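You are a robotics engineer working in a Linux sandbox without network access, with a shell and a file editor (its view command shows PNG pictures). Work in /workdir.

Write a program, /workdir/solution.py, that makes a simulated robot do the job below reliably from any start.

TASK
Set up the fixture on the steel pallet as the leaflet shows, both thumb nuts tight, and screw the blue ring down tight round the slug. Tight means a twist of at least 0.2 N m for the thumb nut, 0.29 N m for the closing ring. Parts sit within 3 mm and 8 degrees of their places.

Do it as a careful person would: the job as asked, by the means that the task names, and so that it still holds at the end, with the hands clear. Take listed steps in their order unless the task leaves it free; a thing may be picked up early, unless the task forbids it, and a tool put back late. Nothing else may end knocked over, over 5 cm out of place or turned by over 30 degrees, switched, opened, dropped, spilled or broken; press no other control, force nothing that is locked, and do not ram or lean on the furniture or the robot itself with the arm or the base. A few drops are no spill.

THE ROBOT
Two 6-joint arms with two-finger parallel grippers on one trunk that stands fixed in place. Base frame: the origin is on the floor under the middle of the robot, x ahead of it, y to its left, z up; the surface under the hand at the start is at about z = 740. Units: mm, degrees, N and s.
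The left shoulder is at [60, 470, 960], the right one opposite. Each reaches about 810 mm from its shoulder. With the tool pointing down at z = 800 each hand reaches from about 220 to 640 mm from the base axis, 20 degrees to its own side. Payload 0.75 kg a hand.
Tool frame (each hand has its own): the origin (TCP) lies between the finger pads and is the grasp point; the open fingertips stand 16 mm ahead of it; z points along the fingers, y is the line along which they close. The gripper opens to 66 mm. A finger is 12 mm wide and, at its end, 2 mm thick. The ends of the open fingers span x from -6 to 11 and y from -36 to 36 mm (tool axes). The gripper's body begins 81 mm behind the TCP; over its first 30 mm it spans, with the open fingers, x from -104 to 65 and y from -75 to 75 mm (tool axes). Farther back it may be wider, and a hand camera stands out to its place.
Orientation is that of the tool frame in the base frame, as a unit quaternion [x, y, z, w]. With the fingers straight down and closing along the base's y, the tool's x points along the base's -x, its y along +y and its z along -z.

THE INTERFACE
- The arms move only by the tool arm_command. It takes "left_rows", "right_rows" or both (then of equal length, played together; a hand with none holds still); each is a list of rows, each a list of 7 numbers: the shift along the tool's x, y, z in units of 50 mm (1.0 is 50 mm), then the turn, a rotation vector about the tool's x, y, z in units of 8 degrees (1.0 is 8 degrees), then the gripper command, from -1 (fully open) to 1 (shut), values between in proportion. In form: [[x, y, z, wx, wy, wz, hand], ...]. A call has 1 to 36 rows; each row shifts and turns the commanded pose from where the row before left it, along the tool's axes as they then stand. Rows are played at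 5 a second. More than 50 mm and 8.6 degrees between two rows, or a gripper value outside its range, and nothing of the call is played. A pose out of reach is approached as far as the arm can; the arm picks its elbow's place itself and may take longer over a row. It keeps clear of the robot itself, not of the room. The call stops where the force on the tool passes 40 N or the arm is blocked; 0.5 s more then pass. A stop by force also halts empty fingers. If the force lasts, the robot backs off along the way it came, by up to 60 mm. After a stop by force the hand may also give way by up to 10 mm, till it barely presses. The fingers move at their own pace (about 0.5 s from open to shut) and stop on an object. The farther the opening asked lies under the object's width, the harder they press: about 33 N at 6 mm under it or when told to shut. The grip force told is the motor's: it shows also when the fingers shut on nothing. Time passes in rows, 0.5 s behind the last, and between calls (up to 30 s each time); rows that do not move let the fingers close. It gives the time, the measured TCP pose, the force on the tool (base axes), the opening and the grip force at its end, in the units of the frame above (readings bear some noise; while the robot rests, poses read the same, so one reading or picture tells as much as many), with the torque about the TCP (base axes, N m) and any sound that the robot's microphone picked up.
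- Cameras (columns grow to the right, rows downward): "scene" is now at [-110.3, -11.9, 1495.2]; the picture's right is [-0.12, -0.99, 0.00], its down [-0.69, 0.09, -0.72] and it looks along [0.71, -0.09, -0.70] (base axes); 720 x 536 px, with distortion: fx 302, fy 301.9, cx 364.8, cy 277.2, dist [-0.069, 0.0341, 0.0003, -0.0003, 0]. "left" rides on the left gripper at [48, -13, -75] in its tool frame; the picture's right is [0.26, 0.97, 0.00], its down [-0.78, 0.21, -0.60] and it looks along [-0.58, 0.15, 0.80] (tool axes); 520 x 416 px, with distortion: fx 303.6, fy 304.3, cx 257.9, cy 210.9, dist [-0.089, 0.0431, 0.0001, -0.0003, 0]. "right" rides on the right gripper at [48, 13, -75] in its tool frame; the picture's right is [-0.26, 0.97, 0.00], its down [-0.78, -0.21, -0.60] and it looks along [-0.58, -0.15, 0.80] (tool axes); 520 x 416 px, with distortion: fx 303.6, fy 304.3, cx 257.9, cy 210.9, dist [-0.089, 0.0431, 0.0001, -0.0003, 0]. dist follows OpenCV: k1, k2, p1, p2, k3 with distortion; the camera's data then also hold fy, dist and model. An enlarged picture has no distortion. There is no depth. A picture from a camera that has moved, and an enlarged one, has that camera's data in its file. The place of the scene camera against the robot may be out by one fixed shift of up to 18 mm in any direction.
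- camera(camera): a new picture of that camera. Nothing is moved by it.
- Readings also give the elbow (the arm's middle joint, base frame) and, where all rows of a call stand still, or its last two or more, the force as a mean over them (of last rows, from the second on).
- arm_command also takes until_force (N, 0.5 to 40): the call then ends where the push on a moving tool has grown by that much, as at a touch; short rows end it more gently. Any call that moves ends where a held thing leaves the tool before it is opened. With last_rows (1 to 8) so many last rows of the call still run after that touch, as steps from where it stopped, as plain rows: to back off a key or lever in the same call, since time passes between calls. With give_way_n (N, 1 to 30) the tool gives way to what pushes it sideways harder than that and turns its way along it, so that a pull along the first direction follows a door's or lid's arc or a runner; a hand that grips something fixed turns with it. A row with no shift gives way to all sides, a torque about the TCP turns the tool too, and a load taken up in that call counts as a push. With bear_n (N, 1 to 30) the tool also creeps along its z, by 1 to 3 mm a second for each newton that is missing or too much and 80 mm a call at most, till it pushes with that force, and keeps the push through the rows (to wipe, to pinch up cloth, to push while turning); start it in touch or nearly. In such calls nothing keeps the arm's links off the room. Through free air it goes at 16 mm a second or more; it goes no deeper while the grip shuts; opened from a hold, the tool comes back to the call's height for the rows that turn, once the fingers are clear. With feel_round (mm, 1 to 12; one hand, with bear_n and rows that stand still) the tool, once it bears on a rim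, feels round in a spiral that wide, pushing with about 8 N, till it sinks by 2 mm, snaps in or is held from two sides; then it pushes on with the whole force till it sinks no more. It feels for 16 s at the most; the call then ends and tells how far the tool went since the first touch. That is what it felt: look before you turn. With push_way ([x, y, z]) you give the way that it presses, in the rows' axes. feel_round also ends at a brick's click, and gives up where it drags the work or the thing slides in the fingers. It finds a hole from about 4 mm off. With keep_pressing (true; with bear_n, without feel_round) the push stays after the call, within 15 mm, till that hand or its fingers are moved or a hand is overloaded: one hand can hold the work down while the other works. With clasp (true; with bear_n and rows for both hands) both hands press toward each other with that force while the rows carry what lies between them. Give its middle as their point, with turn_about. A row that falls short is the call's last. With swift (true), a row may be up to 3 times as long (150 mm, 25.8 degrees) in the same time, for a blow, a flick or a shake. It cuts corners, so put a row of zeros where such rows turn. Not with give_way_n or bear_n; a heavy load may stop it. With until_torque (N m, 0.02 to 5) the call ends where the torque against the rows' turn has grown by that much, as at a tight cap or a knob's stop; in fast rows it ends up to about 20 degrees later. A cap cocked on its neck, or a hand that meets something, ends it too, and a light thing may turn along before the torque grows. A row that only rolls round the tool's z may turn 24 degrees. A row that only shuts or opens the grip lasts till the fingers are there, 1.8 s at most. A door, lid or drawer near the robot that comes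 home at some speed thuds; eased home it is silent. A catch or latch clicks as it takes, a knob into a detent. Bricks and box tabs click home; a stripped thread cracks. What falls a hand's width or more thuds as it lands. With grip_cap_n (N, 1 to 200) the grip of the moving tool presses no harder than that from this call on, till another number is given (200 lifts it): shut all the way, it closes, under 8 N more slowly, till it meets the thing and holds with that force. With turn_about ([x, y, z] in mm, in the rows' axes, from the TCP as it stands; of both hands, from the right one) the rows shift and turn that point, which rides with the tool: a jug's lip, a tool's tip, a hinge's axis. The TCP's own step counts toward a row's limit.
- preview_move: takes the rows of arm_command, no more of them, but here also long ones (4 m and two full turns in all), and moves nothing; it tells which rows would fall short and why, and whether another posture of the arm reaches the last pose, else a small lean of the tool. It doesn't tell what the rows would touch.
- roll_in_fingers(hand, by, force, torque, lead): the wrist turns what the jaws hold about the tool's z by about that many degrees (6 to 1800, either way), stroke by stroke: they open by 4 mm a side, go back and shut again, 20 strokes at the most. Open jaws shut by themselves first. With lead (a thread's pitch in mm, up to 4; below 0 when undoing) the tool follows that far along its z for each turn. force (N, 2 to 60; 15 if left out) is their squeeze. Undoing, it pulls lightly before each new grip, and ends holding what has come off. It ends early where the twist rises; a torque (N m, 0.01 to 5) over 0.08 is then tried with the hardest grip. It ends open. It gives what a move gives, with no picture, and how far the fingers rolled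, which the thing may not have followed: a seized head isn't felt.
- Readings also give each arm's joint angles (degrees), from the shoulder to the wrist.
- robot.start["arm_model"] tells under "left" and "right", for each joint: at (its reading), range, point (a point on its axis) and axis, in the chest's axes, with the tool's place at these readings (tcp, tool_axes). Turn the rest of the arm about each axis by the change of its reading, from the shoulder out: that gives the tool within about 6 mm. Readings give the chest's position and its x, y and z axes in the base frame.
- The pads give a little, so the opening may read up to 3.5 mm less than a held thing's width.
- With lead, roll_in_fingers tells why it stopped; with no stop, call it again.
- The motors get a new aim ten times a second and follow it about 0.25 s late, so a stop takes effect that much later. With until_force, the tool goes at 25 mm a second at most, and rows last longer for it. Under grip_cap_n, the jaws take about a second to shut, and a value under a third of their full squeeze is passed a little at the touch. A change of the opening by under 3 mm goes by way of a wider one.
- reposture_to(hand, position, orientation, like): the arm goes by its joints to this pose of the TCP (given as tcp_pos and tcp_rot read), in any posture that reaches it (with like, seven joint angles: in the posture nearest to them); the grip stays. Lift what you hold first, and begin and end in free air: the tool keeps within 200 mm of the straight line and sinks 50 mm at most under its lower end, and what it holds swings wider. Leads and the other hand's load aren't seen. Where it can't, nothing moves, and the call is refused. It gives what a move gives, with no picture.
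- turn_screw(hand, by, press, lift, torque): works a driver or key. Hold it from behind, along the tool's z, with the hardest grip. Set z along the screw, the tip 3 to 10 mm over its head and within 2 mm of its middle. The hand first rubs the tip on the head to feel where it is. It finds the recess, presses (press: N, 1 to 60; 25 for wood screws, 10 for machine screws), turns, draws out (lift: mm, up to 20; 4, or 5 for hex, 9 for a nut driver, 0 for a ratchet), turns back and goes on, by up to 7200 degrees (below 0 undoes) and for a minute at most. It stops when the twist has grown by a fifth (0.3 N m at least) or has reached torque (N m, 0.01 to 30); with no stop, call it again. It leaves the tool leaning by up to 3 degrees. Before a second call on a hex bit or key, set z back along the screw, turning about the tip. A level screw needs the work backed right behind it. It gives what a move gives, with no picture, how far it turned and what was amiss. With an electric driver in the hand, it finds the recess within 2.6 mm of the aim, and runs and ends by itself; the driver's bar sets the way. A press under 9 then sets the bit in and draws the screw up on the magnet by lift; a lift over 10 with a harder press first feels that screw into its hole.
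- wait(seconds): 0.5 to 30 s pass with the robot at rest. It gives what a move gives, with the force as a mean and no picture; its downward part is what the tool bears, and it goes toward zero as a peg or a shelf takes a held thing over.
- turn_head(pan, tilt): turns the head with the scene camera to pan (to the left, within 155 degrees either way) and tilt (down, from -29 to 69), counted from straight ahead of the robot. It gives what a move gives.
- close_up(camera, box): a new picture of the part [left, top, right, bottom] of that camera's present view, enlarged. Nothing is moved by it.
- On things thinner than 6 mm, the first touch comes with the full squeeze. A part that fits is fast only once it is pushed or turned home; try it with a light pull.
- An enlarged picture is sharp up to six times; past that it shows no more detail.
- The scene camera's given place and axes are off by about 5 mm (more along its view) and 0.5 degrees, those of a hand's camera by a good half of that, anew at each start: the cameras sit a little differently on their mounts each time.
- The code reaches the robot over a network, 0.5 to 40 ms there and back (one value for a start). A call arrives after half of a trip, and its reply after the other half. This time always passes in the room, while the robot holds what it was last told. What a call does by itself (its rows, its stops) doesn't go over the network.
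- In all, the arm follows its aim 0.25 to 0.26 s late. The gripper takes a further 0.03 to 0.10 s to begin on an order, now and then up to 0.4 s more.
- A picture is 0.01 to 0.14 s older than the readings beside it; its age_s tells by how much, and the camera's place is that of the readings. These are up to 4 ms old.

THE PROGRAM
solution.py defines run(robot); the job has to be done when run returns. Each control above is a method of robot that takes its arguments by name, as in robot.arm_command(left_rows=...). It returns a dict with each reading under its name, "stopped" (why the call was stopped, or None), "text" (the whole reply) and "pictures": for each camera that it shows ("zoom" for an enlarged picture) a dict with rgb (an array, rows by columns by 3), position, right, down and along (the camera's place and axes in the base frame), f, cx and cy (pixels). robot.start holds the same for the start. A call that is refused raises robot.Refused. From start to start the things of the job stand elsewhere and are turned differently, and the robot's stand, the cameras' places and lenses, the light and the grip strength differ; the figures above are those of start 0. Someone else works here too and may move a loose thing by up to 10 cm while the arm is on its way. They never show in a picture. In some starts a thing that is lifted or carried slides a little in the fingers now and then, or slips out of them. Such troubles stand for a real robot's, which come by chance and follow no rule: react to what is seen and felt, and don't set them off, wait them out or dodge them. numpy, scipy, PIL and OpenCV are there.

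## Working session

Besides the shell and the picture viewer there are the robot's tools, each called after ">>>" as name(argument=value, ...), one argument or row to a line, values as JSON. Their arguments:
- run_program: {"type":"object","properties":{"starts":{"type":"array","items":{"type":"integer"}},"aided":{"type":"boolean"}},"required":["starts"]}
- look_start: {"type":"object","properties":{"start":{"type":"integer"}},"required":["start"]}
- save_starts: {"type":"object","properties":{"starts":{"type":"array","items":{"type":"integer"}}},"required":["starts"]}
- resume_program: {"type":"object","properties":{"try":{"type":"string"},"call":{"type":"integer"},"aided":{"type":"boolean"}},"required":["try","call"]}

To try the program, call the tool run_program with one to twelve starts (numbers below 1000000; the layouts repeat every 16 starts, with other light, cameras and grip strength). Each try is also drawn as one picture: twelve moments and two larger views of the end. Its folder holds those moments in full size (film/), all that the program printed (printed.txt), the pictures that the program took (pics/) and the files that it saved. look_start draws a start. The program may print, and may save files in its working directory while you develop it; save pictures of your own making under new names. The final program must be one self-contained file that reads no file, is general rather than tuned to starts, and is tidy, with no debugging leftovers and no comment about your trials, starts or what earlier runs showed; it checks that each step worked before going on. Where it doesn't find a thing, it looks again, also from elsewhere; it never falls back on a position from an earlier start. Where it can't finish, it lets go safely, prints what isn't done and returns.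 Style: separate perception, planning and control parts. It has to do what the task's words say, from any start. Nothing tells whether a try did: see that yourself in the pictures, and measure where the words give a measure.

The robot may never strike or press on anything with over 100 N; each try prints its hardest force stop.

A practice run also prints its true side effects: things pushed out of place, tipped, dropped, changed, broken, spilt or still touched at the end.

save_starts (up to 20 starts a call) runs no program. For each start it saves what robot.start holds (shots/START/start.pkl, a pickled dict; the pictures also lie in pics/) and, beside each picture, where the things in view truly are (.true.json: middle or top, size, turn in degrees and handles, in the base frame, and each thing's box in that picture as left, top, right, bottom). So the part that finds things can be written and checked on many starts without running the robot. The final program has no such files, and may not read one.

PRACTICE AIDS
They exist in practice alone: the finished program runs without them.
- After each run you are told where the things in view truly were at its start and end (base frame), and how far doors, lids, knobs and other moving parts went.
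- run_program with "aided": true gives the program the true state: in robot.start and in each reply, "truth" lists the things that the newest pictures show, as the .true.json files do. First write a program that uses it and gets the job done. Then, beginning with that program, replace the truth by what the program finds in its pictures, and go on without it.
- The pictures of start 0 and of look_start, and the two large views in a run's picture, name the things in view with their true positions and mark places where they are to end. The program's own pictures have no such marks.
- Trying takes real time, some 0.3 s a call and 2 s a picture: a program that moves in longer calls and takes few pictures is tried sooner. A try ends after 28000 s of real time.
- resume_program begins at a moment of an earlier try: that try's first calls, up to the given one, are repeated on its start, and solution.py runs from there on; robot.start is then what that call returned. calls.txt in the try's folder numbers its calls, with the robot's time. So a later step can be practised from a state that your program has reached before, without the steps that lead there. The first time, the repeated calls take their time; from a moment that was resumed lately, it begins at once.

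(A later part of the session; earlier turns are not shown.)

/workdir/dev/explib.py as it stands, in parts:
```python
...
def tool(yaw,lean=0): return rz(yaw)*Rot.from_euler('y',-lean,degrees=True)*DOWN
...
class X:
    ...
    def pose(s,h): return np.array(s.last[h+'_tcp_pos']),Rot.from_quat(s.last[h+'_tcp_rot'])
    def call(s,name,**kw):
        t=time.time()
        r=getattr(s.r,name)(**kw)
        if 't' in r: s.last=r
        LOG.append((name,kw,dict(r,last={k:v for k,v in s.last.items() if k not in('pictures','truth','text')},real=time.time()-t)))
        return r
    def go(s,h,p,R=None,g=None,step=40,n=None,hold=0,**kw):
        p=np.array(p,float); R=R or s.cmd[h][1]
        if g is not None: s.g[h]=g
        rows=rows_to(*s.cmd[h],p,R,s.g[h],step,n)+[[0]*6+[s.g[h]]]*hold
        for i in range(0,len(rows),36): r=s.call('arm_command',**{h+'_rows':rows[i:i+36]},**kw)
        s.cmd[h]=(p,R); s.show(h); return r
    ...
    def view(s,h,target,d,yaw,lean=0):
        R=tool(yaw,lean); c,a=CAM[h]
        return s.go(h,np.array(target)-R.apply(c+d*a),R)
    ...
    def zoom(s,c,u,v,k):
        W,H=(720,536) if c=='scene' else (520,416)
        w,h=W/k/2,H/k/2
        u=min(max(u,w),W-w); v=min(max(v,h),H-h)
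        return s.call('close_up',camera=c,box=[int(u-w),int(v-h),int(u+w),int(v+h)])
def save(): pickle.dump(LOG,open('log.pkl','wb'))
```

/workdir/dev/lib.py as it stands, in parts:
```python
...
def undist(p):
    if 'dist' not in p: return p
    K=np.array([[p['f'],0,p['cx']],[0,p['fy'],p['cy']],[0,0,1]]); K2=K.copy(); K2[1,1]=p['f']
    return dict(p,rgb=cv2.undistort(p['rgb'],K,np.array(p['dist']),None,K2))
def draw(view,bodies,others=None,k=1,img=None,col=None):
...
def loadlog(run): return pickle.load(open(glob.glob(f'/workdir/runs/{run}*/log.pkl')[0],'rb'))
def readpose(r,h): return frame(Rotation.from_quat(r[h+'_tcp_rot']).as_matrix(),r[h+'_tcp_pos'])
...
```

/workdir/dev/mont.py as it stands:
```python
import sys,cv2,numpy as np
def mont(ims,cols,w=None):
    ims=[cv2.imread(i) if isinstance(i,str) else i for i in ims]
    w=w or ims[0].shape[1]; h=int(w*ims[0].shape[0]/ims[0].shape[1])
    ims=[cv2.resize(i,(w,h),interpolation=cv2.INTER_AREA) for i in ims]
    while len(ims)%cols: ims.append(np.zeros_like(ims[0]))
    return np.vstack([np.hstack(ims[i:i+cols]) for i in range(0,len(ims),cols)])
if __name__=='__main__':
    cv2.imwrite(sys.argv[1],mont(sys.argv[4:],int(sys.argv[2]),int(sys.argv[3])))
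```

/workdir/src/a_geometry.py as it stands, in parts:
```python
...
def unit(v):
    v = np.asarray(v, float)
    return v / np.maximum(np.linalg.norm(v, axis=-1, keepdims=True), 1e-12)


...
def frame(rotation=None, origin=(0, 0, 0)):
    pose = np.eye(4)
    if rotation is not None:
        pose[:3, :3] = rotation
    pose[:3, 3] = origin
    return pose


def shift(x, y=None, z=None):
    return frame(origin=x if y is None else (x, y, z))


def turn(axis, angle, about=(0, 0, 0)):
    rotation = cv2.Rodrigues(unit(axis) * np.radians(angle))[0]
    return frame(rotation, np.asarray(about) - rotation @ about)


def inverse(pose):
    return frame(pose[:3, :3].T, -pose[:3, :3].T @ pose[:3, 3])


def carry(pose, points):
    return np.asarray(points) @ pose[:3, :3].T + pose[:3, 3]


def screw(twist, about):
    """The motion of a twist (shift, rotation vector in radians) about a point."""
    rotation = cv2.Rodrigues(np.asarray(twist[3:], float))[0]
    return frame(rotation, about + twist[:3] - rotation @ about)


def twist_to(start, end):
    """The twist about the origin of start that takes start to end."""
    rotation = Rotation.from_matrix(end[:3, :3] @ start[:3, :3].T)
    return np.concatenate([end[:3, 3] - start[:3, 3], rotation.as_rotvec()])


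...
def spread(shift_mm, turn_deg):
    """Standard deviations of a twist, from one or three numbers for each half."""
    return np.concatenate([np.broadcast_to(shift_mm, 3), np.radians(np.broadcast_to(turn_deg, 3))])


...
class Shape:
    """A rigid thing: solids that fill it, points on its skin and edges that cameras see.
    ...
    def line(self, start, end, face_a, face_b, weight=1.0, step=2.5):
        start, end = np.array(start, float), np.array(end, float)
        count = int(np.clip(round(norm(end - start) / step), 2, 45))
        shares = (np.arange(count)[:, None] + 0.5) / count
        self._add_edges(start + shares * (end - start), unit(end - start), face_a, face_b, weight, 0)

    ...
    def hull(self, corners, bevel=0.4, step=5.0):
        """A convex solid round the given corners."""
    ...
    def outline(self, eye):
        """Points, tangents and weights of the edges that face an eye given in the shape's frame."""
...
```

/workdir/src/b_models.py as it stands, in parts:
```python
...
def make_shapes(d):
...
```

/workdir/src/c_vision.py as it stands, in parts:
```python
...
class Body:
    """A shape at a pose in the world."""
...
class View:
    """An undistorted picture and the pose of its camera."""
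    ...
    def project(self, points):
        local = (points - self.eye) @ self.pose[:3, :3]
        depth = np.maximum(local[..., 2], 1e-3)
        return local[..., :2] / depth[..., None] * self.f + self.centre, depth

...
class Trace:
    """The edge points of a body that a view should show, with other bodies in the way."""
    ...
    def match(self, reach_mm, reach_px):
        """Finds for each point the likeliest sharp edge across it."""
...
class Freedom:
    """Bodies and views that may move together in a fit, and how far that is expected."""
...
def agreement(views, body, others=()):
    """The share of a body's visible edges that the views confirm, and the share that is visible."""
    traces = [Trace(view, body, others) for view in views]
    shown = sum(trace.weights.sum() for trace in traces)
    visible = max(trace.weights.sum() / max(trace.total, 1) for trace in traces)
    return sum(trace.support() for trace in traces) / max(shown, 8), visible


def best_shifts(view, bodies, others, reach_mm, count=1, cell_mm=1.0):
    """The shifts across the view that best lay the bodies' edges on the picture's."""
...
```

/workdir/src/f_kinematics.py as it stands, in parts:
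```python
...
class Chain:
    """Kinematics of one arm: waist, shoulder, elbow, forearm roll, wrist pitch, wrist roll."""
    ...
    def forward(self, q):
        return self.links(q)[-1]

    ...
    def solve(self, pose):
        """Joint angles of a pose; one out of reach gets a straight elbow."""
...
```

```bash
cd /workdir; cat > dev/e3.py <<'E'
import sys; sys.path.insert(0,'/workdir/dev')
import lib
def run(robot):
    x=X(robot)
    C={h:lib.Chain(robot.start['arm_model'][h],np.array([0,0,960.])) for h in ('left','right')}
    x.go('left',[330,130,900],tool(0))
    x.go('right',[330,-300,1000],tool(90))
    for yaw,g in ((0,-1),(90,-1),(-45,-1),(-135,0.0)):
        x.go('left',[330,130,900],tool(yaw),g=g,hold=2)
        if yaw==0: x.view('right',[330,130,935],330,90,40)
        x.zoom('right',258,211,2.5)
    x.go('right',[330,-400,1000],tool(0))
    x.go('left',[330,100,1000],tool(-60),g=-1)
    for g in (-1,-0.2,0.6,1):
        x.go('left',[330,100,1000],g=g,hold=4); x.zoom('left',260,208,1)
    h='left'
    x.go(h,[330,100,1000],g=-1,hold=3)
    for yaw,lean in ((-50,0),(-130,0),(30,0),(-50,20)):
        x.view(h,[450,0,790],260,yaw,lean); x.zoom(h,258,211,1.8)
    for yaw,lean in ((-40,5),(-40,30),(-100,0)):
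        x.view(h,[554,88,775],230,yaw,lean); x.zoom(h,258,211,2); x.zoom(h,258,211,5)
    for yaw,lean in ((-40,-20),(-10,25)):
        x.view(h,[459,202,770],230,yaw,lean); x.zoom(h,258,211,2)
    for yaw,lean in ((-60,-15),(-60,25)):
        x.view(h,[369,-3,778],190,yaw,lean); x.zoom(h,258,211,5)
        x.view(h,[276,36,753],190,yaw,lean); x.zoom(h,258,211,3.5)
    x.go(h,[330,450,1000],tool(0))
    h='right'
    x.go(h,[330,-300,950],tool(0))
    for yaw,lean in ((20,-15),(20,30)):
        x.view(h,[584,-204,773],200,yaw,max(lean,0)); x.zoom(h,258,211,3.5)
        x.view(h,[327,-219,766],190,yaw,lean); x.zoom(h,258,211,6)
    x.go(h,[330,-300,950],tool(0))
    x.view(h,[450,-135,777],190,20,25); x.zoom(h,258,211,4)
    x.view(h,[450,-135,777],190,140,0); x.zoom(h,258,211,4)
    x.go(h,[400,-60,900],tool(45))
    q=C[h].solve(lib.frame(x.cmd[h][1].as_matrix(),x.cmd[h][0]))
    def goq(q,**kw):
        T=C[h].forward(q); x.go(h,T[:3,3],Rot.from_matrix(T[:3,:3]),**kw)
    for sg in (-1,1,-1):
        for i in range(9):
            q=q+sg*np.array([.15,.45,-.25,.25,.25,.25]); goq(q)
    x.call('wait',seconds=1); x.call('wait',seconds=2); x.call('wait',seconds=5)
    save()
E
cat dev/explib.py dev/e3.py > solution.py
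```

```text
(no output)
```

>>> run_program(
  starts=[1],
  aided=true,
)

```text
start 1: the program ran to its end; ended at 104 s after 97 calls; force stops 0; side effects: none; picture: runs/007_start1/film.png
truly, at the start (base frame, mm): dowel pin middle [369.0, -3.0, 778.0], turned -20.0 degrees; dowel pin middle [320.0, -109.0, 778.0], turned -105.0 degrees; riser plate middle [459.0, 202.0, 765.0], turned -99.0 degrees; chuck body middle [554.0, 88.0, 776.0], turned 96.0 degrees; soft jaw middle [450.0, -135.0, 777.0], turned -90.0 degrees; soft jaw middle [450.0, -210.0, 777.0], turned -90.0 degrees; slim aluminium slug middle [276.0, 36.0, 753.0], turned -91.0 degrees; thumb nut middle [327.0, -219.0, 766.0], turned -82.0 degrees; thumb nut middle [489.0, -199.0, 766.0], turned -169.0 degrees; closing ring middle [584.0, -204.0, 773.0], turned 154.0 degrees; steel pallet middle [450.0, 0.0, 792.0], turned -90.0 degrees; fixture kit board middle [460.0, 0.0, 759.0], turned -90.0 degrees; knurled collet nut middle [540.0, 380.0, 752.0], turned 90.0 degrees; knurled collet nut middle [606.0, 380.0, 752.0], turned 90.0 degrees; fixture leaflet middle [765.0, 66.0, 873.0], turned -87.0 degrees; white banded end mill middle [559.0, 449.0, 781.0], turned -90.0 degrees
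truly, at the end (base frame, mm): dowel pin middle [369.0, -3.0, 778.0], turned -20.0 degrees; dowel pin middle [320.0, -109.0, 778.0], turned -105.0 degrees; riser plate middle [459.0, 202.0, 765.0], turned -99.0 degrees; chuck body middle [554.0, 88.0, 776.0], turned 96.0 degrees; soft jaw middle [450.0, -135.0, 777.0], turned -90.0 degrees; soft jaw middle [423.0, -210.0, 766.0], turned -90.0 degrees; slim aluminium slug middle [276.0, 36.0, 753.0], turned -91.0 degrees; thumb nut middle [327.0, -219.0, 766.0], turned -82.0 degrees; thumb nut middle [489.0, -199.0, 766.0], turned -169.0 degrees; closing ring middle [584.0, -204.0, 773.0], turned 154.0 degrees; steel pallet middle [450.0, 0.0, 792.0], turned -90.0 degrees; fixture kit board middle [460.0, 0.0, 759.0], turned -90.0 degrees; knurled collet nut middle [540.0, 380.0, 752.0], turned 90.0 degrees; white banded end mill middle [559.0, 449.0, 781.0], turned -90.0 degrees; yellow banded spot drill middle [607.0, 449.0, 781.0], turned -90.0 degrees; yellow collet middle [559.0, 501.0, 760.0], turned -90.0 degrees
```

```bash
cd /workdir/dev; cat > t3.py <<'E'
from lib import *
L=loadlog('007')
Zs=[r for n,k,r in L if n=='close_up']
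print(len(Zs),[ (z['pictures']['zoom']['f'],z['pictures']['zoom']['rgb'].shape,z['last']['left_gripper_width']) for z in Zs[:8]])
ims=[(255*(z['pictures']['zoom']['rgb'][...,::-1]/255.)**0.55).astype(np.uint8) for z in Zs]
cv2.imwrite('/workdir/v/a.png',mont([ims[i] for i in (0,1,2,4,5,7)],3))
st=L[0][2]
C={h:Chain(st['arm_model'][h],np.array([0,0,960.])) for h in ('left','right')}
cmd={h:readpose(st,h) for h in C}
out=[]
for n,k,r in L[1:]:
    if n=='wait': out.append(('w',C[h].solve(readpose(r,h))-qc))
    if n!='arm_command': continue
    for hh in C:
        if hh+'_rows' in k:
            h=hh
            for row in k[h+'_rows']: cmd[h]=cmd[h]@frame(Rotation.from_rotvec(np.radians(np.array(row[3:6])*8)).as_matrix(),np.array(row[:3])*50)
            qc=C[h].solve(cmd[h]); q=C[h].solve(readpose(r,h)); out.append((q,q-qc))
for a,b in out[-31:]: print(a,b)
E
python3 t3.py
```

```text
30 [(746.9, (417, 520, 3), 66.0), (746.9, (417, 520, 3), 66.0), (746.9, (417, 520, 3), 66.0), (746.9, (417, 520, 3), 32.8), (290.3, (417, 520, 3), 65.7), (290.3, (417, 520, 3), 40.0), (290.3, (417, 520, 3), 13.1), (290.3, (417, 520, 3), 0.1)]
[49.7  51.79 47.19 -0.05 81.17  4.32] [-0.63  0.89 -2.12 -0.05  1.38 -1.01]
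[49.74 51.8  47.33 -0.26 80.62  4.5 ] [-0.44  1.35 -2.23 -0.01  1.07 -0.58]
[49.73 51.75 47.49 -0.42 80.45  4.41] [-0.31  1.76 -2.32  0.08  1.16 -0.43]
[49.66 51.83 47.5  -0.88 80.47  4.41] [-0.23  2.29 -2.56 -0.13  1.42 -0.17]
[49.51 51.81 47.73 -1.04 80.22  4.25] [-0.22  2.71 -2.58 -0.04  1.42 -0.08]
[49.33 51.72 47.91 -1.35 80.01  3.66] [-0.25  3.07 -2.65 -0.1   1.47 -0.42]
[49.16 51.36 48.16 -1.4  79.76  3.61] [-0.27  3.17 -2.66  0.1   1.47 -0.22]
[49.02 50.78 48.68 -2.07 79.24  3.34] [-0.26  3.03 -2.38 -0.32  1.2  -0.25]
[48.82 50.44 48.78 -2.07 79.22  3.12] [-0.32  3.14 -2.53 -0.07  1.43 -0.21]
[48.77 49.58 49.6  -2.36 78.37  2.63] [-0.21  2.74 -1.96 -0.11  0.83 -0.45]
[48.75 49.62 49.55 -2.32 78.75  2.85] [-0.39  2.32 -1.76 -0.32  0.96 -0.48]
[48.79 49.61 49.4  -2.32 78.91  3.14] [-0.5   1.87 -1.66 -0.57  0.87 -0.44]
[48.96 49.6  49.14 -2.06 79.19  3.26] [-0.47  1.41 -1.67 -0.56  0.89 -0.57]
[48.99 49.54 48.92 -1.39 79.28  3.69] [-0.59  0.9  -1.65 -0.14  0.74 -0.4 ]
[49.24 49.93 48.26 -1.4  79.8   3.93] [-0.49  0.84 -2.05 -0.4   1.01 -0.41]
[49.31 50.46 47.96 -1.09 80.2   4.05] [-0.57  0.92 -2.1  -0.34  1.15 -0.54]
[49.6  50.7  47.82 -0.89 80.26  4.2 ] [-0.43  0.7  -1.99 -0.39  0.96 -0.63]
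[49.65 50.9  47.7  -0.58 80.28  4.72] [-0.53  0.46 -1.87 -0.33  0.73 -0.36]
[49.83 51.46 47.48 -0.37 80.6   4.71] [-0.5   0.57 -1.83 -0.37  0.81 -0.62]
[49.84 51.41 47.54 -0.58 80.7   4.65] [-0.34  0.96 -2.02 -0.33  1.16 -0.43]
[49.81 51.48 47.42 -0.68 80.54  4.63] [-0.23  1.49 -2.39 -0.18  1.25 -0.2 ]
[49.67 51.54 47.38 -0.84 80.48  4.52] [-0.21  2.   -2.68 -0.09  1.43 -0.06]
[49.65 51.37 47.71 -1.3  80.16  4.06] [-0.09  2.28 -2.6  -0.3   1.36 -0.27]
[49.36 51.39 47.84 -1.3  80.01  3.78] [-0.22  2.74 -2.73 -0.05  1.46 -0.3 ]
[49.24 51.39 48.09 -1.66 79.8   3.73] [-0.19  3.19 -2.72 -0.16  1.51 -0.1 ]
[48.97 50.86 48.38 -1.65 79.51  3.2 ] [-0.32  3.12 -2.68  0.1   1.46 -0.38]
[48.8  50.24 49.1  -1.96 78.79  2.84] [-0.33  2.94 -2.21  0.04  1.   -0.49]
[48.62 50.11 49.23 -2.11 78.99  2.69] [-0.36  3.27 -2.33  0.14  1.44 -0.39]
w [-0.35  2.88 -2.21 -0.11  0.94 -0.33]
w [-0.29  2.77 -2.08 -0.27  0.87 -0.14]
w [-0.31  2.55 -1.88 -0.21  0.74 -0.27]
```

View /workdir/v/a.png

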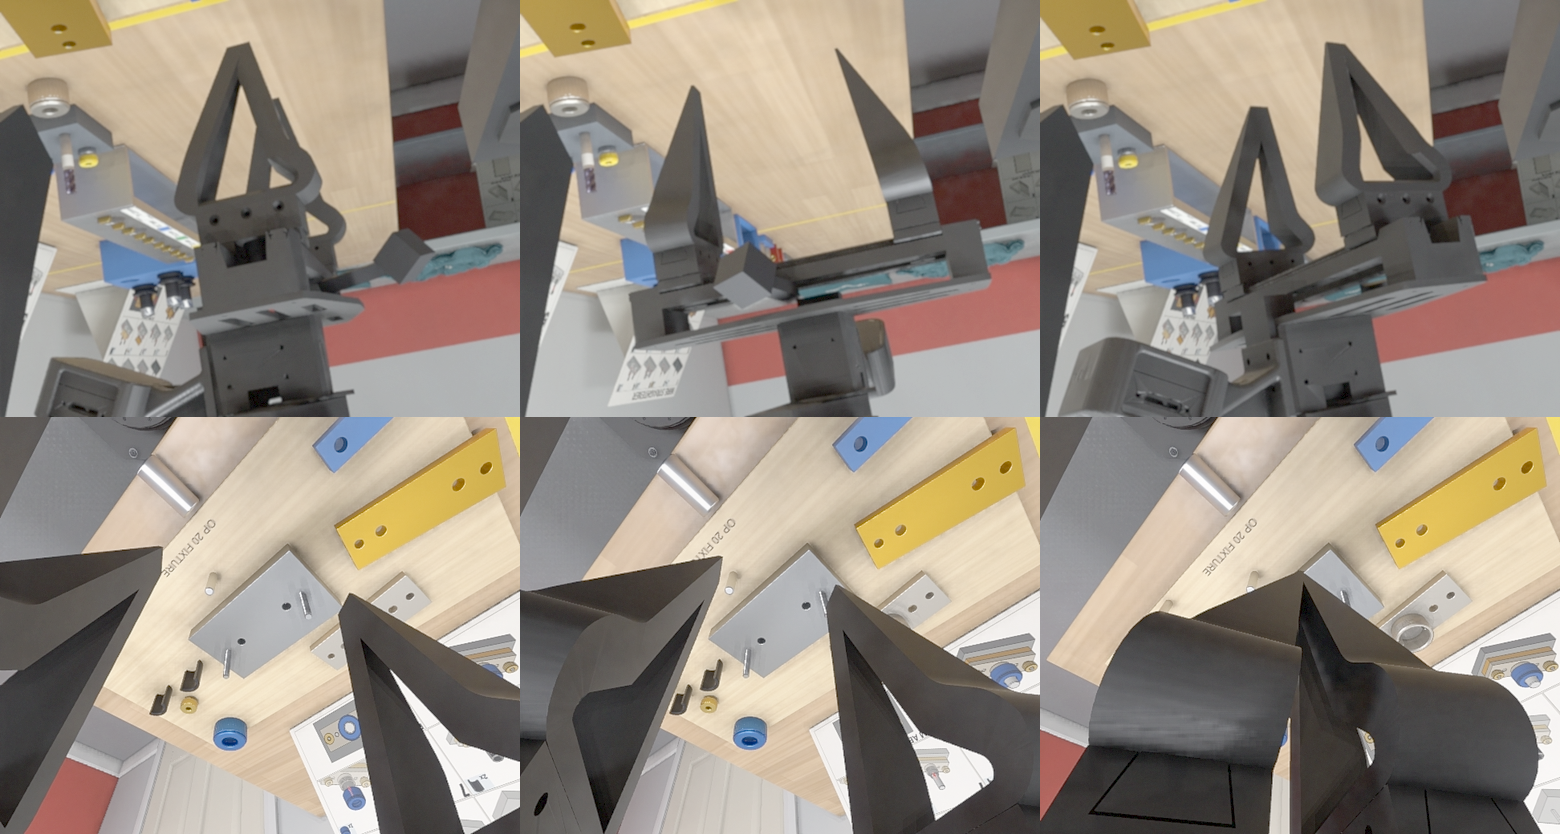

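```bash
cd /workdir/dev; cat > dimfit.py <<'E'
from lib import *
from scipy.spatial import cKDTree
from scipy.optimize import least_squares
def dimfit(make,P,names,obs,rounds=3,reach=(0.5,1.5),prior=2.0):
    """obs: list of (view, [(kind,pose)], others, sigma6, about); views are moved."""
    P=dict(P); P0=dict(P)
    for it in range(rounds):
        sh=make(P); data=[]
        for v,items,others,sig,about in obs:
            bodies=[Body(k,T,sh[k]) for k,T in items]
            for b in bodies:
                t=Trace(v,b,list(others)+bodies)
                if len(t)>3:
                    t.match(*reach); data.append((v,b,t))
        def resid(sh):
            out=[];cache={}
            for v,b,t in data:
                pts,tan,w=sh[b.kind].outline(carry(inverse(b.pose),v.eye))
                key=np.hstack([pts,2*np.abs(tan)]) 
                if not hasattr(t,'key'): t.key=key[cKDTree(pts).query(t.local)[1]]
                d,i=cKDTree(key).query(t.key)
                px=v.project(carry(b.pose,pts[i]))[0]
                r=((t.found-px)*t.normals).sum(1); r[d>0.3]=np.nan; out.append(r)
            return out
        r0=resid(sh); J=[]
        for n in names:
            r1=resid(make(dict(P,**{n:P[n]+0.02}))); J.append([np.nan_to_num((a-b)/0.02) for a,b in zip(r0,r1)])
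        nv=len(obs); N=len(names); H=np.zeros((N+6*nv,)*2); g=np.zeros(N+6*nv)
        H[:N,:N]=np.eye(N)/prior**2; g[:N]=[(P0[n]-P[n])/prior**2 for n in names]
        idx={id(o[0]):i for i,o in enumerate(obs)}
        for i,o in enumerate(obs):
            s=slice(N+6*i,N+6*i+6); H[s,s]=np.diag(1/o[3]**2)
            if not hasattr(o[0],'tw'): o[0].tw=np.zeros(6)
            g[s]=-o[0].tw/o[3]**2
        for j,(v,b,t) in enumerate(data):
            i=idx[id(v)]; pts=carry(b.pose,t.local); px,depth=v.project(pts)
            push=np.hstack([t.normals*v.f,-(t.normals*(px-v.centre)).sum(1,keepdims=True)])/depth[:,None]@v.pose[:3,:3].T
            A=np.hstack([np.array([J[k][j] for k in range(N)]).T,-push,-np.cross(pts-obs[i][4],push)])
            r=np.nan_to_num(r0[j]); tol=0.5*(reach[1]+reach[0]*t.scale)
            w=t.weights*t.strength**2/(1+(r/tol)**2)**2/(0.8+0.1*t.scale)**2
            ii=np.r_[0:N,N+6*i:N+6*i+6]; H[np.ix_(ii,ii)]+=A.T@(A*w[:,None]); g[ii]+=A.T@(w*r)
        x=np.linalg.solve(H,g); sd=np.sqrt(np.diag(np.linalg.inv(H)))
        for k,n in enumerate(names): P[n]+=x[k]
        for i,o in enumerate(obs):
            o[0].pose=screw(x[N+6*i:N+6*i+6],o[4])@o[0].pose; o[0].tw+=x[N+6*i:N+6*i+6]
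    print('  '.join(f'{n}={P[n]:.2f}({sd[k]:.2f})' for k,n in enumerate(names)))
    return P
E
cat > t4.py <<'E'
from dimfit import *
F=dict(xp0=6.,xm0=-6.,xp1=20.,xm1=-20.,t0=2.,t1=15.,y1=0.,y0=0.,xo1=20.)
def mk(P):
    p=type('P',(),P); out={}
    for name,s in (('fa',1),('fb',-1)):
        sh=Shape(); z1=-24
        A=lambda x,y,z:np.array([x,s*y,z])
        ip0,im0,op0,om0=A(p.xp0,p.y0,16),A(p.xm0,p.y0,16),A(p.xp0,p.t0,16),A(p.xm0,p.t0,16)
        ip1,im1,op1,om1=A(p.xp1,p.y1,z1),A(p.xm1,p.y1,z1),A(p.xo1,p.t1,z1),A(p.xm1,p.t1,z1)
        sh.hull([ip0,im0,op0,om0,ip1,im1,op1,om1],bevel=1.0)
        sh.line(ip0,ip1,-s*Y,unit([1,0,.35]),step=1.5); sh.line(im0,im1,-s*Y,unit([-1,0,.35]),step=1.5); sh.line(op0,op1,unit([0,s,.3]),unit([1,0,.35]),step=1.5)
        sh.line(ip0,im0,-s*Y,Z,2,step=1); sh.line(ip0,op0,X,Z,1,step=.5)
        out[name]=sh
    return out
def toolview(pic,r,h):
    v=View(undist(pic)); v.pose=inverse(readpose(r,h))@v.pose; return v
obs=[]
L=loadlog('007'); Zs=[r for n,k,r in L if n=='close_up']
items=lambda w:[('fa',shift(0,w/2,0)),('fb',shift(0,-w/2,0))]
for z in Zs[4:7]: obs.append((toolview(z['pictures']['zoom'],z['last'],'left'),items(z['last']['left_gripper_width']),[],spread(2,.3),np.array([48,-13,-75.])))
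for s in range(16):
    d=pickle.load(open(f'/workdir/shots/{s}/start.pkl','rb'))
    for h in ('left','right'):
        v=toolview(d['pictures'][h],d,h); obs.append((v,items(d[h+'_gripper_width']),[],spread(2,.3),v.eye.copy()))
print(obs[3][0].pose,obs[4][0].pose)
P=dimfit(mk,F,['xp1','xm1','t1','xo1'],obs,4,(3,6),prior=5)
P=dimfit(mk,P,['xp1','xm1','t1','xo1','y1','t0'],obs,4,(1.5,3),prior=3)
P=dimfit(mk,P,['xp1','xm1','t1','xo1','y1','t0','y0','xp0','xm0'],obs,4,(.5,2),prior=1)
T=np.array([o[0].tw for o in obs]); print(T[:3,:3],T[3::2,:3].mean(0),T[4::2,:3].mean(0),T[3:,:3].std(0))
sh=mk(P); ims=[]
for o in obs[:6]:
    o[0].rgb=(255*(o[0].rgb/255.)**.55).astype(np.uint8); ims.append(draw(o[0],[Body(k,T,sh[k]) for k,T in o[1]])[80:330,60:460])
cv2.imwrite('/workdir/v/a.png',mont(ims,3))
E
time python3 t4.py
```

```text
[[  0.26  -0.77  -0.58  48.78]
 [  0.97   0.21   0.16 -14.09]
 [ -0.    -0.6    0.8  -75.73]
 [  0.     0.     0.     1.  ]] [[ -0.25  -0.78  -0.58  47.18]
 [  0.97  -0.21  -0.15  12.69]
 [ -0.    -0.6    0.8  -75.63]
 [  0.     0.     0.     1.  ]]
xp1=19.73(0.04)  xm1=-10.34(0.05)  t1=7.69(0.22)  xo1=17.21(0.08)
xp1=18.54(0.05)  xm1=-15.46(0.19)  t1=10.04(0.27)  xo1=16.34(0.09)  y1=2.62(0.09)  t0=-0.54(0.07)
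xp1=20.08(0.28)  xm1=-14.75(0.32)  t1=10.78(0.30)  xo1=17.46(0.29)  y1=2.61(0.11)  t0=0.08(0.11)  y0=-0.12(0.09)  xp0=7.22(0.29)  xm0=-2.92(0.30)
[[ 0.48  1.57  0.61]
 [-0.2   1.77  0.08]
 [-0.81  1.55  0.87]] [-1.41  0.39 -0.26] [-0.47 -0.17 -1.26] [2.13 1.54 3.1 ]
real	0m2.194s
user	0m3.448s
sys	0m0.192s
```

View /workdir/v/a.png

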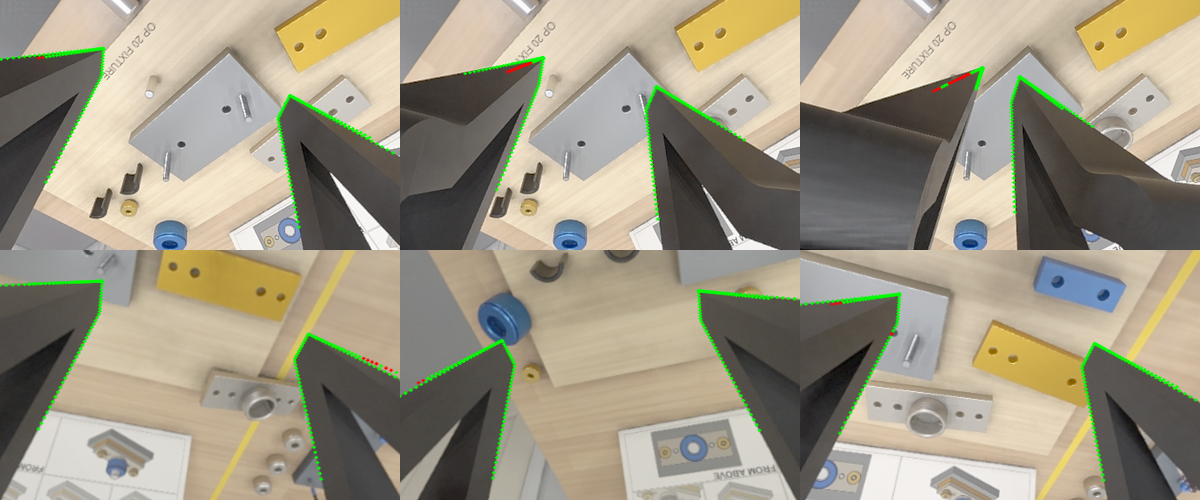

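```bash
cd /workdir/dev; cat > t5.py <<'E'
from dimfit import *
def finger(s):
    sh=Shape(); A=lambda x,y,z:np.array([x,s*y,z])
    sh.hull([A(-3,0,16),A(8,0,16),A(-3,1,16),A(8,1,16),A(-26,4.5,-52),A(31,4.5,-52),A(-24,24,-52),A(29,24,-52)]); return sh
FS={1:finger(1),-1:finger(-1)}
def T(x,y,z,yaw=0): return shift(x,y,z)@turn(Z,yaw)
def views(run):
    out=[]
    for n,k,r in loadlog(run):
        if n=='close_up':
            v=View(r['pictures']['zoom']); h=k['camera']; tcp=readpose(r['last'],h)
            v.fingers=[Body('f',inverse(v.pose)@tcp@shift(0,s*33,0),FS[s]) for s in FS]; out.append(v)
    return out
A=views('007'); B=views('004')
lie=shift(276,36,752.5)@turn(Y,90)@shift(0,0,-29)
sets={'pallet':[(v,T(450,0,758,90)) for v in A[8:12]]+[(B[0],T(400,-50,758,90))],
'chuck':[(v,T(554,88,758,96)) for v in A[12:18]],
'riser':[(v,T(459,202,758,-99)) for v in A[18:20]]+[(v,T(395,135,758,90)) for v in B[8:10]],
'pin':[(A[20],T(369,-3,758)),(A[22],T(369,-3,758)),(B[7],T(330,-83,758))],
'slug':[(A[21],lie),(A[23],lie),(B[6],T(534,-77,758))],
'ring':[(A[24],T(584,-204,758)),(A[26],T(584,-204,758))],
'nut':[(A[25],T(327,-219,758)),(A[27],T(327,-219,758)),(B[5],T(533,-345,740))],
'jaw':[(A[28],T(450,-135,758,-90)),(A[29],T(450,-135,758,-90))]+[(v,T(400,-185,758,-90)) for v in B[1:4]]}
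names={'pallet':'pal_h stud_x stud_r stud_top stud_ch pin_x pal_hole','chuck':'chk_h chk_pin chk_stud boss_r boss_top boss_rim_o boss_rim_i bore boss_neck pin_x stud_x','riser':'ris_pin ris_stud pin_x stud_x','pin':'pin_ch pin_chz','slug':'slug_r slug_ch slug_chz','ring':'ring_cap ring_top ring_csk ring_bore ring_h','nut':'nut_r nut_top nut_h nut_csk nut_bore nut_cskz','jaw':'jaw_i jaw_rim jaw_cut jaw_h'}
ims=[]
for kind,lst in sets.items():
    if len(sys.argv)>1 and kind not in sys.argv: continue
    obs=[]
    for v,P in lst:
        b=Body(kind,P); T0=v.pose.copy(); res=[]
        fing=lambda:[f.at(v.pose@f.pose) for f in v.fingers]
        for roll in (-3,0,3):
          for dz in (-8,0,8):
            v.pose=T0@turn(Z,roll)@shift(0,0,dz)
            for sc,d in best_shifts(v,[b],fing(),25):
                res.append((sc,shift(-d)@v.pose))
        out=[]
        for sc,p in sorted(res,key=lambda r:-r[0])[:3]:
            v.pose=p; fit([v],[b],[Freedom([v],b.middle,spread(10,3))],fing()); out.append((agreement([v],b,fing())[0],v.pose))
        a,v.pose=max(out,key=lambda r:r[0])
        print(kind,round(a,2),np.degrees(twist_to(T0,v.pose)[3:]),end=' | ')
        obs.append((v,[(kind,P)],fing(),spread(10,3),b.middle))
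    print()
    Q=dimfit(make_shapes,D,names[kind].split(),obs,3,(.7,2),prior=1); Q=dimfit(make_shapes,Q,names[kind].split(),obs,3,(.25,1.5),prior=1)
    sh=make_shapes(Q)
    ims+=[draw(o[0],[Body(kind,o[1][0][1],sh[kind])],o[2]) for o in obs[:2] ]
cv2.imwrite('/workdir/v/a.png',mont(ims,4,420))
E
time python3 t5.py
```

```text
pallet 0.78 [ 0.23 -0.43  1.27] | pallet 0.87 [ 0.56 -0.19  1.33] | pallet 0.84 [ 0.68 -0.13  1.61] | pallet 0.83 [ 0.63 -0.14  1.62] | pallet 0.85 [-2.03  0.12 -0.4 ] | 
pal_h=20.57(0.36)  stud_x=62.04(0.08)  stud_r=3.78(0.04)  stud_top=68.13(0.41)  stud_ch=0.81(0.07)  pin_x=38.01(0.07)  pal_hole=5.35(0.03)
pal_h=20.73(0.37)  stud_x=62.04(0.09)  stud_r=3.84(0.04)  stud_top=68.28(0.43)  stud_ch=0.87(0.07)  pin_x=38.03(0.07)  pal_hole=5.34(0.03)
chuck 0.97 [-0.59  0.2   1.27] | Traceback (most recent call last):
  File "/workdir/dev/t5.py", line 40, in <module>
    a,v.pose=max(out,key=lambda r:r[0])
             ~~~^^^^^^^^^^^^^^^^^^^^^^^
ValueError: max() iterable argument is empty

real	0m2.128s
user	0m2.139s
sys	0m0.164s
```

View /workdir/v/a.png

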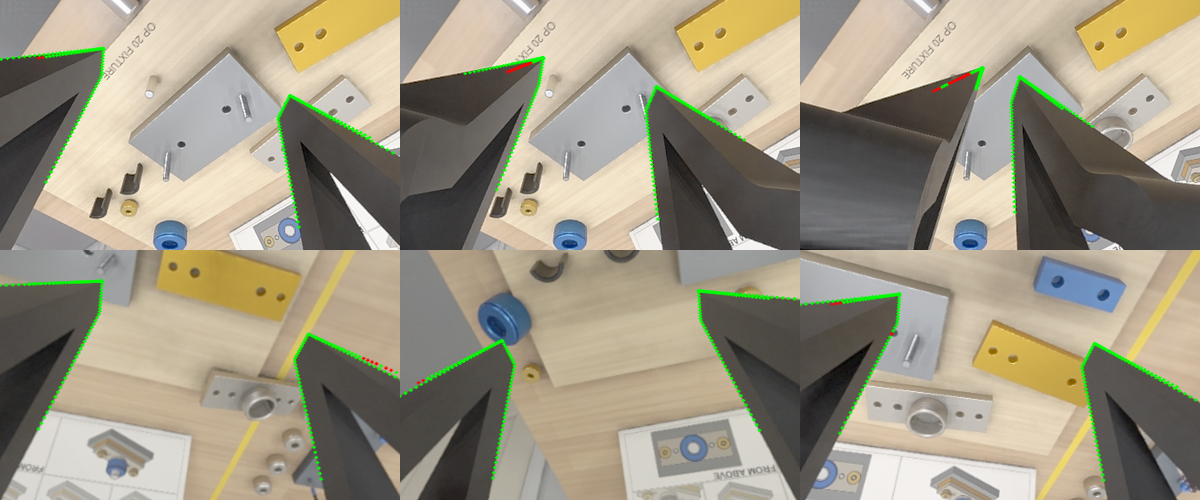

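```bash
cd /workdir/dev; sed -i 's/^        out=\[\]$/        out=[]\n        if not res: continue/' t5.py; sed -i 's/^        obs.append((v,\[(kind,P)\]/        if a>0.45: obs.append((v,[(kind,P)]/' t5.py; time python3 t5.py
```

```text
pallet 0.78 [ 0.23 -0.43  1.27] | pallet 0.87 [ 0.56 -0.19  1.33] | pallet 0.84 [ 0.68 -0.13  1.61] | pallet 0.83 [ 0.63 -0.14  1.62] | pallet 0.85 [-2.03  0.12 -0.4 ] | 
pal_h=20.57(0.36)  stud_x=62.04(0.08)  stud_r=3.78(0.04)  stud_top=68.13(0.41)  stud_ch=0.81(0.07)  pin_x=38.01(0.07)  pal_hole=5.35(0.03)
pal_h=20.73(0.37)  stud_x=62.04(0.09)  stud_r=3.84(0.04)  stud_top=68.28(0.43)  stud_ch=0.87(0.07)  pin_x=38.03(0.07)  pal_hole=5.34(0.03)
chuck 0.97 [-0.59  0.2   1.27] | chuck 0.96 [-0.3   0.75  0.71] | 
chk_h=11.72(0.46)  chk_pin=5.47(0.08)  chk_stud=4.85(0.09)  boss_r=23.28(0.66)  boss_top=36.00(1.00)  boss_rim_o=21.80(1.00)  boss_rim_i=19.70(1.00)  bore=18.50(1.00)  boss_neck=22.30(1.00)  pin_x=38.08(0.39)  stud_x=62.16(0.25)
chk_h=11.77(0.60)  chk_pin=5.47(0.08)  chk_stud=4.84(0.09)  boss_r=23.43(0.66)  boss_top=36.00(1.00)  boss_rim_o=21.80(1.00)  boss_rim_i=19.70(1.00)  bore=18.50(1.00)  boss_neck=22.30(1.00)  pin_x=38.17(0.39)  stud_x=62.21(0.25)
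riser 0.86 [ 0.54 -0.34  1.31] | riser 0.82 [-0.73 -0.12  1.31] | riser 0.92 [-1.12 -1.2   0.96] | riser 0.93 [-0.86 -1.69  1.04] | 
ris_pin=5.45(0.04)  ris_stud=4.79(0.04)  pin_x=38.19(0.07)  stud_x=62.28(0.08)
ris_pin=5.45(0.04)  ris_stud=4.80(0.05)  pin_x=38.19(0.07)  stud_x=62.29(0.09)
pin 0.87 [-1.29 -1.18  2.43] | 
pin_ch=1.21(0.07)  pin_chz=1.44(0.16)
pin_ch=1.28(0.08)  pin_chz=1.52(0.17)
slug 0.82 [-1.44 -1.02 -0.01] | 
slug_r=12.22(0.24)  slug_ch=1.35(0.11)  slug_chz=1.86(0.22)
slug_r=12.24(0.26)  slug_ch=1.35(0.12)  slug_chz=1.82(0.25)
ring 0.89 [ 1.59  0.6  -2.42] | ring 0.91 [0.23 0.61 0.  ] | 
ring_cap=27.00(1.00)  ring_top=25.88(0.08)  ring_csk=14.80(0.07)  ring_bore=14.10(0.08)  ring_h=30.12(0.13)
ring_cap=27.00(1.00)  ring_top=25.85(0.09)  ring_csk=14.81(0.07)  ring_bore=14.12(0.09)  ring_h=30.09(0.13)
nut 0.8 [0.96 1.77 0.04] | nut 0.88 [-0.45  0.02 -0.  ] | nut 0.85 [-0.99  1.15 -0.05] | 
nut_r=12.70(0.32)  nut_top=12.12(0.31)  nut_h=16.33(0.43)  nut_csk=4.97(0.13)  nut_bore=4.22(0.11)  nut_cskz=0.89(0.08)
nut_r=12.71(0.32)  nut_top=12.08(0.31)  nut_h=16.34(0.43)  nut_csk=4.97(0.13)  nut_bore=4.24(0.12)  nut_cskz=0.87(0.08)
jaw 0.88 [-0.3   2.29 -1.82] | jaw 0.79 [2.35 2.51 1.96] | jaw 0.87 [-1.37  1.86  0.26] | jaw 0.84 [ 0.58  0.09 -0.52] | jaw 0.8 [-1.39  0.95  0.22] | 
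jaw_i=12.90(0.05)  jaw_rim=14.75(0.08)  jaw_cut=2.01(0.09)  jaw_h=37.19(0.23)
jaw_i=12.91(0.05)  jaw_rim=14.66(0.10)  jaw_cut=2.05(0.10)  jaw_h=37.19(0.24)
real	0m8.790s
user	0m8.663s
sys	0m0.332s
```

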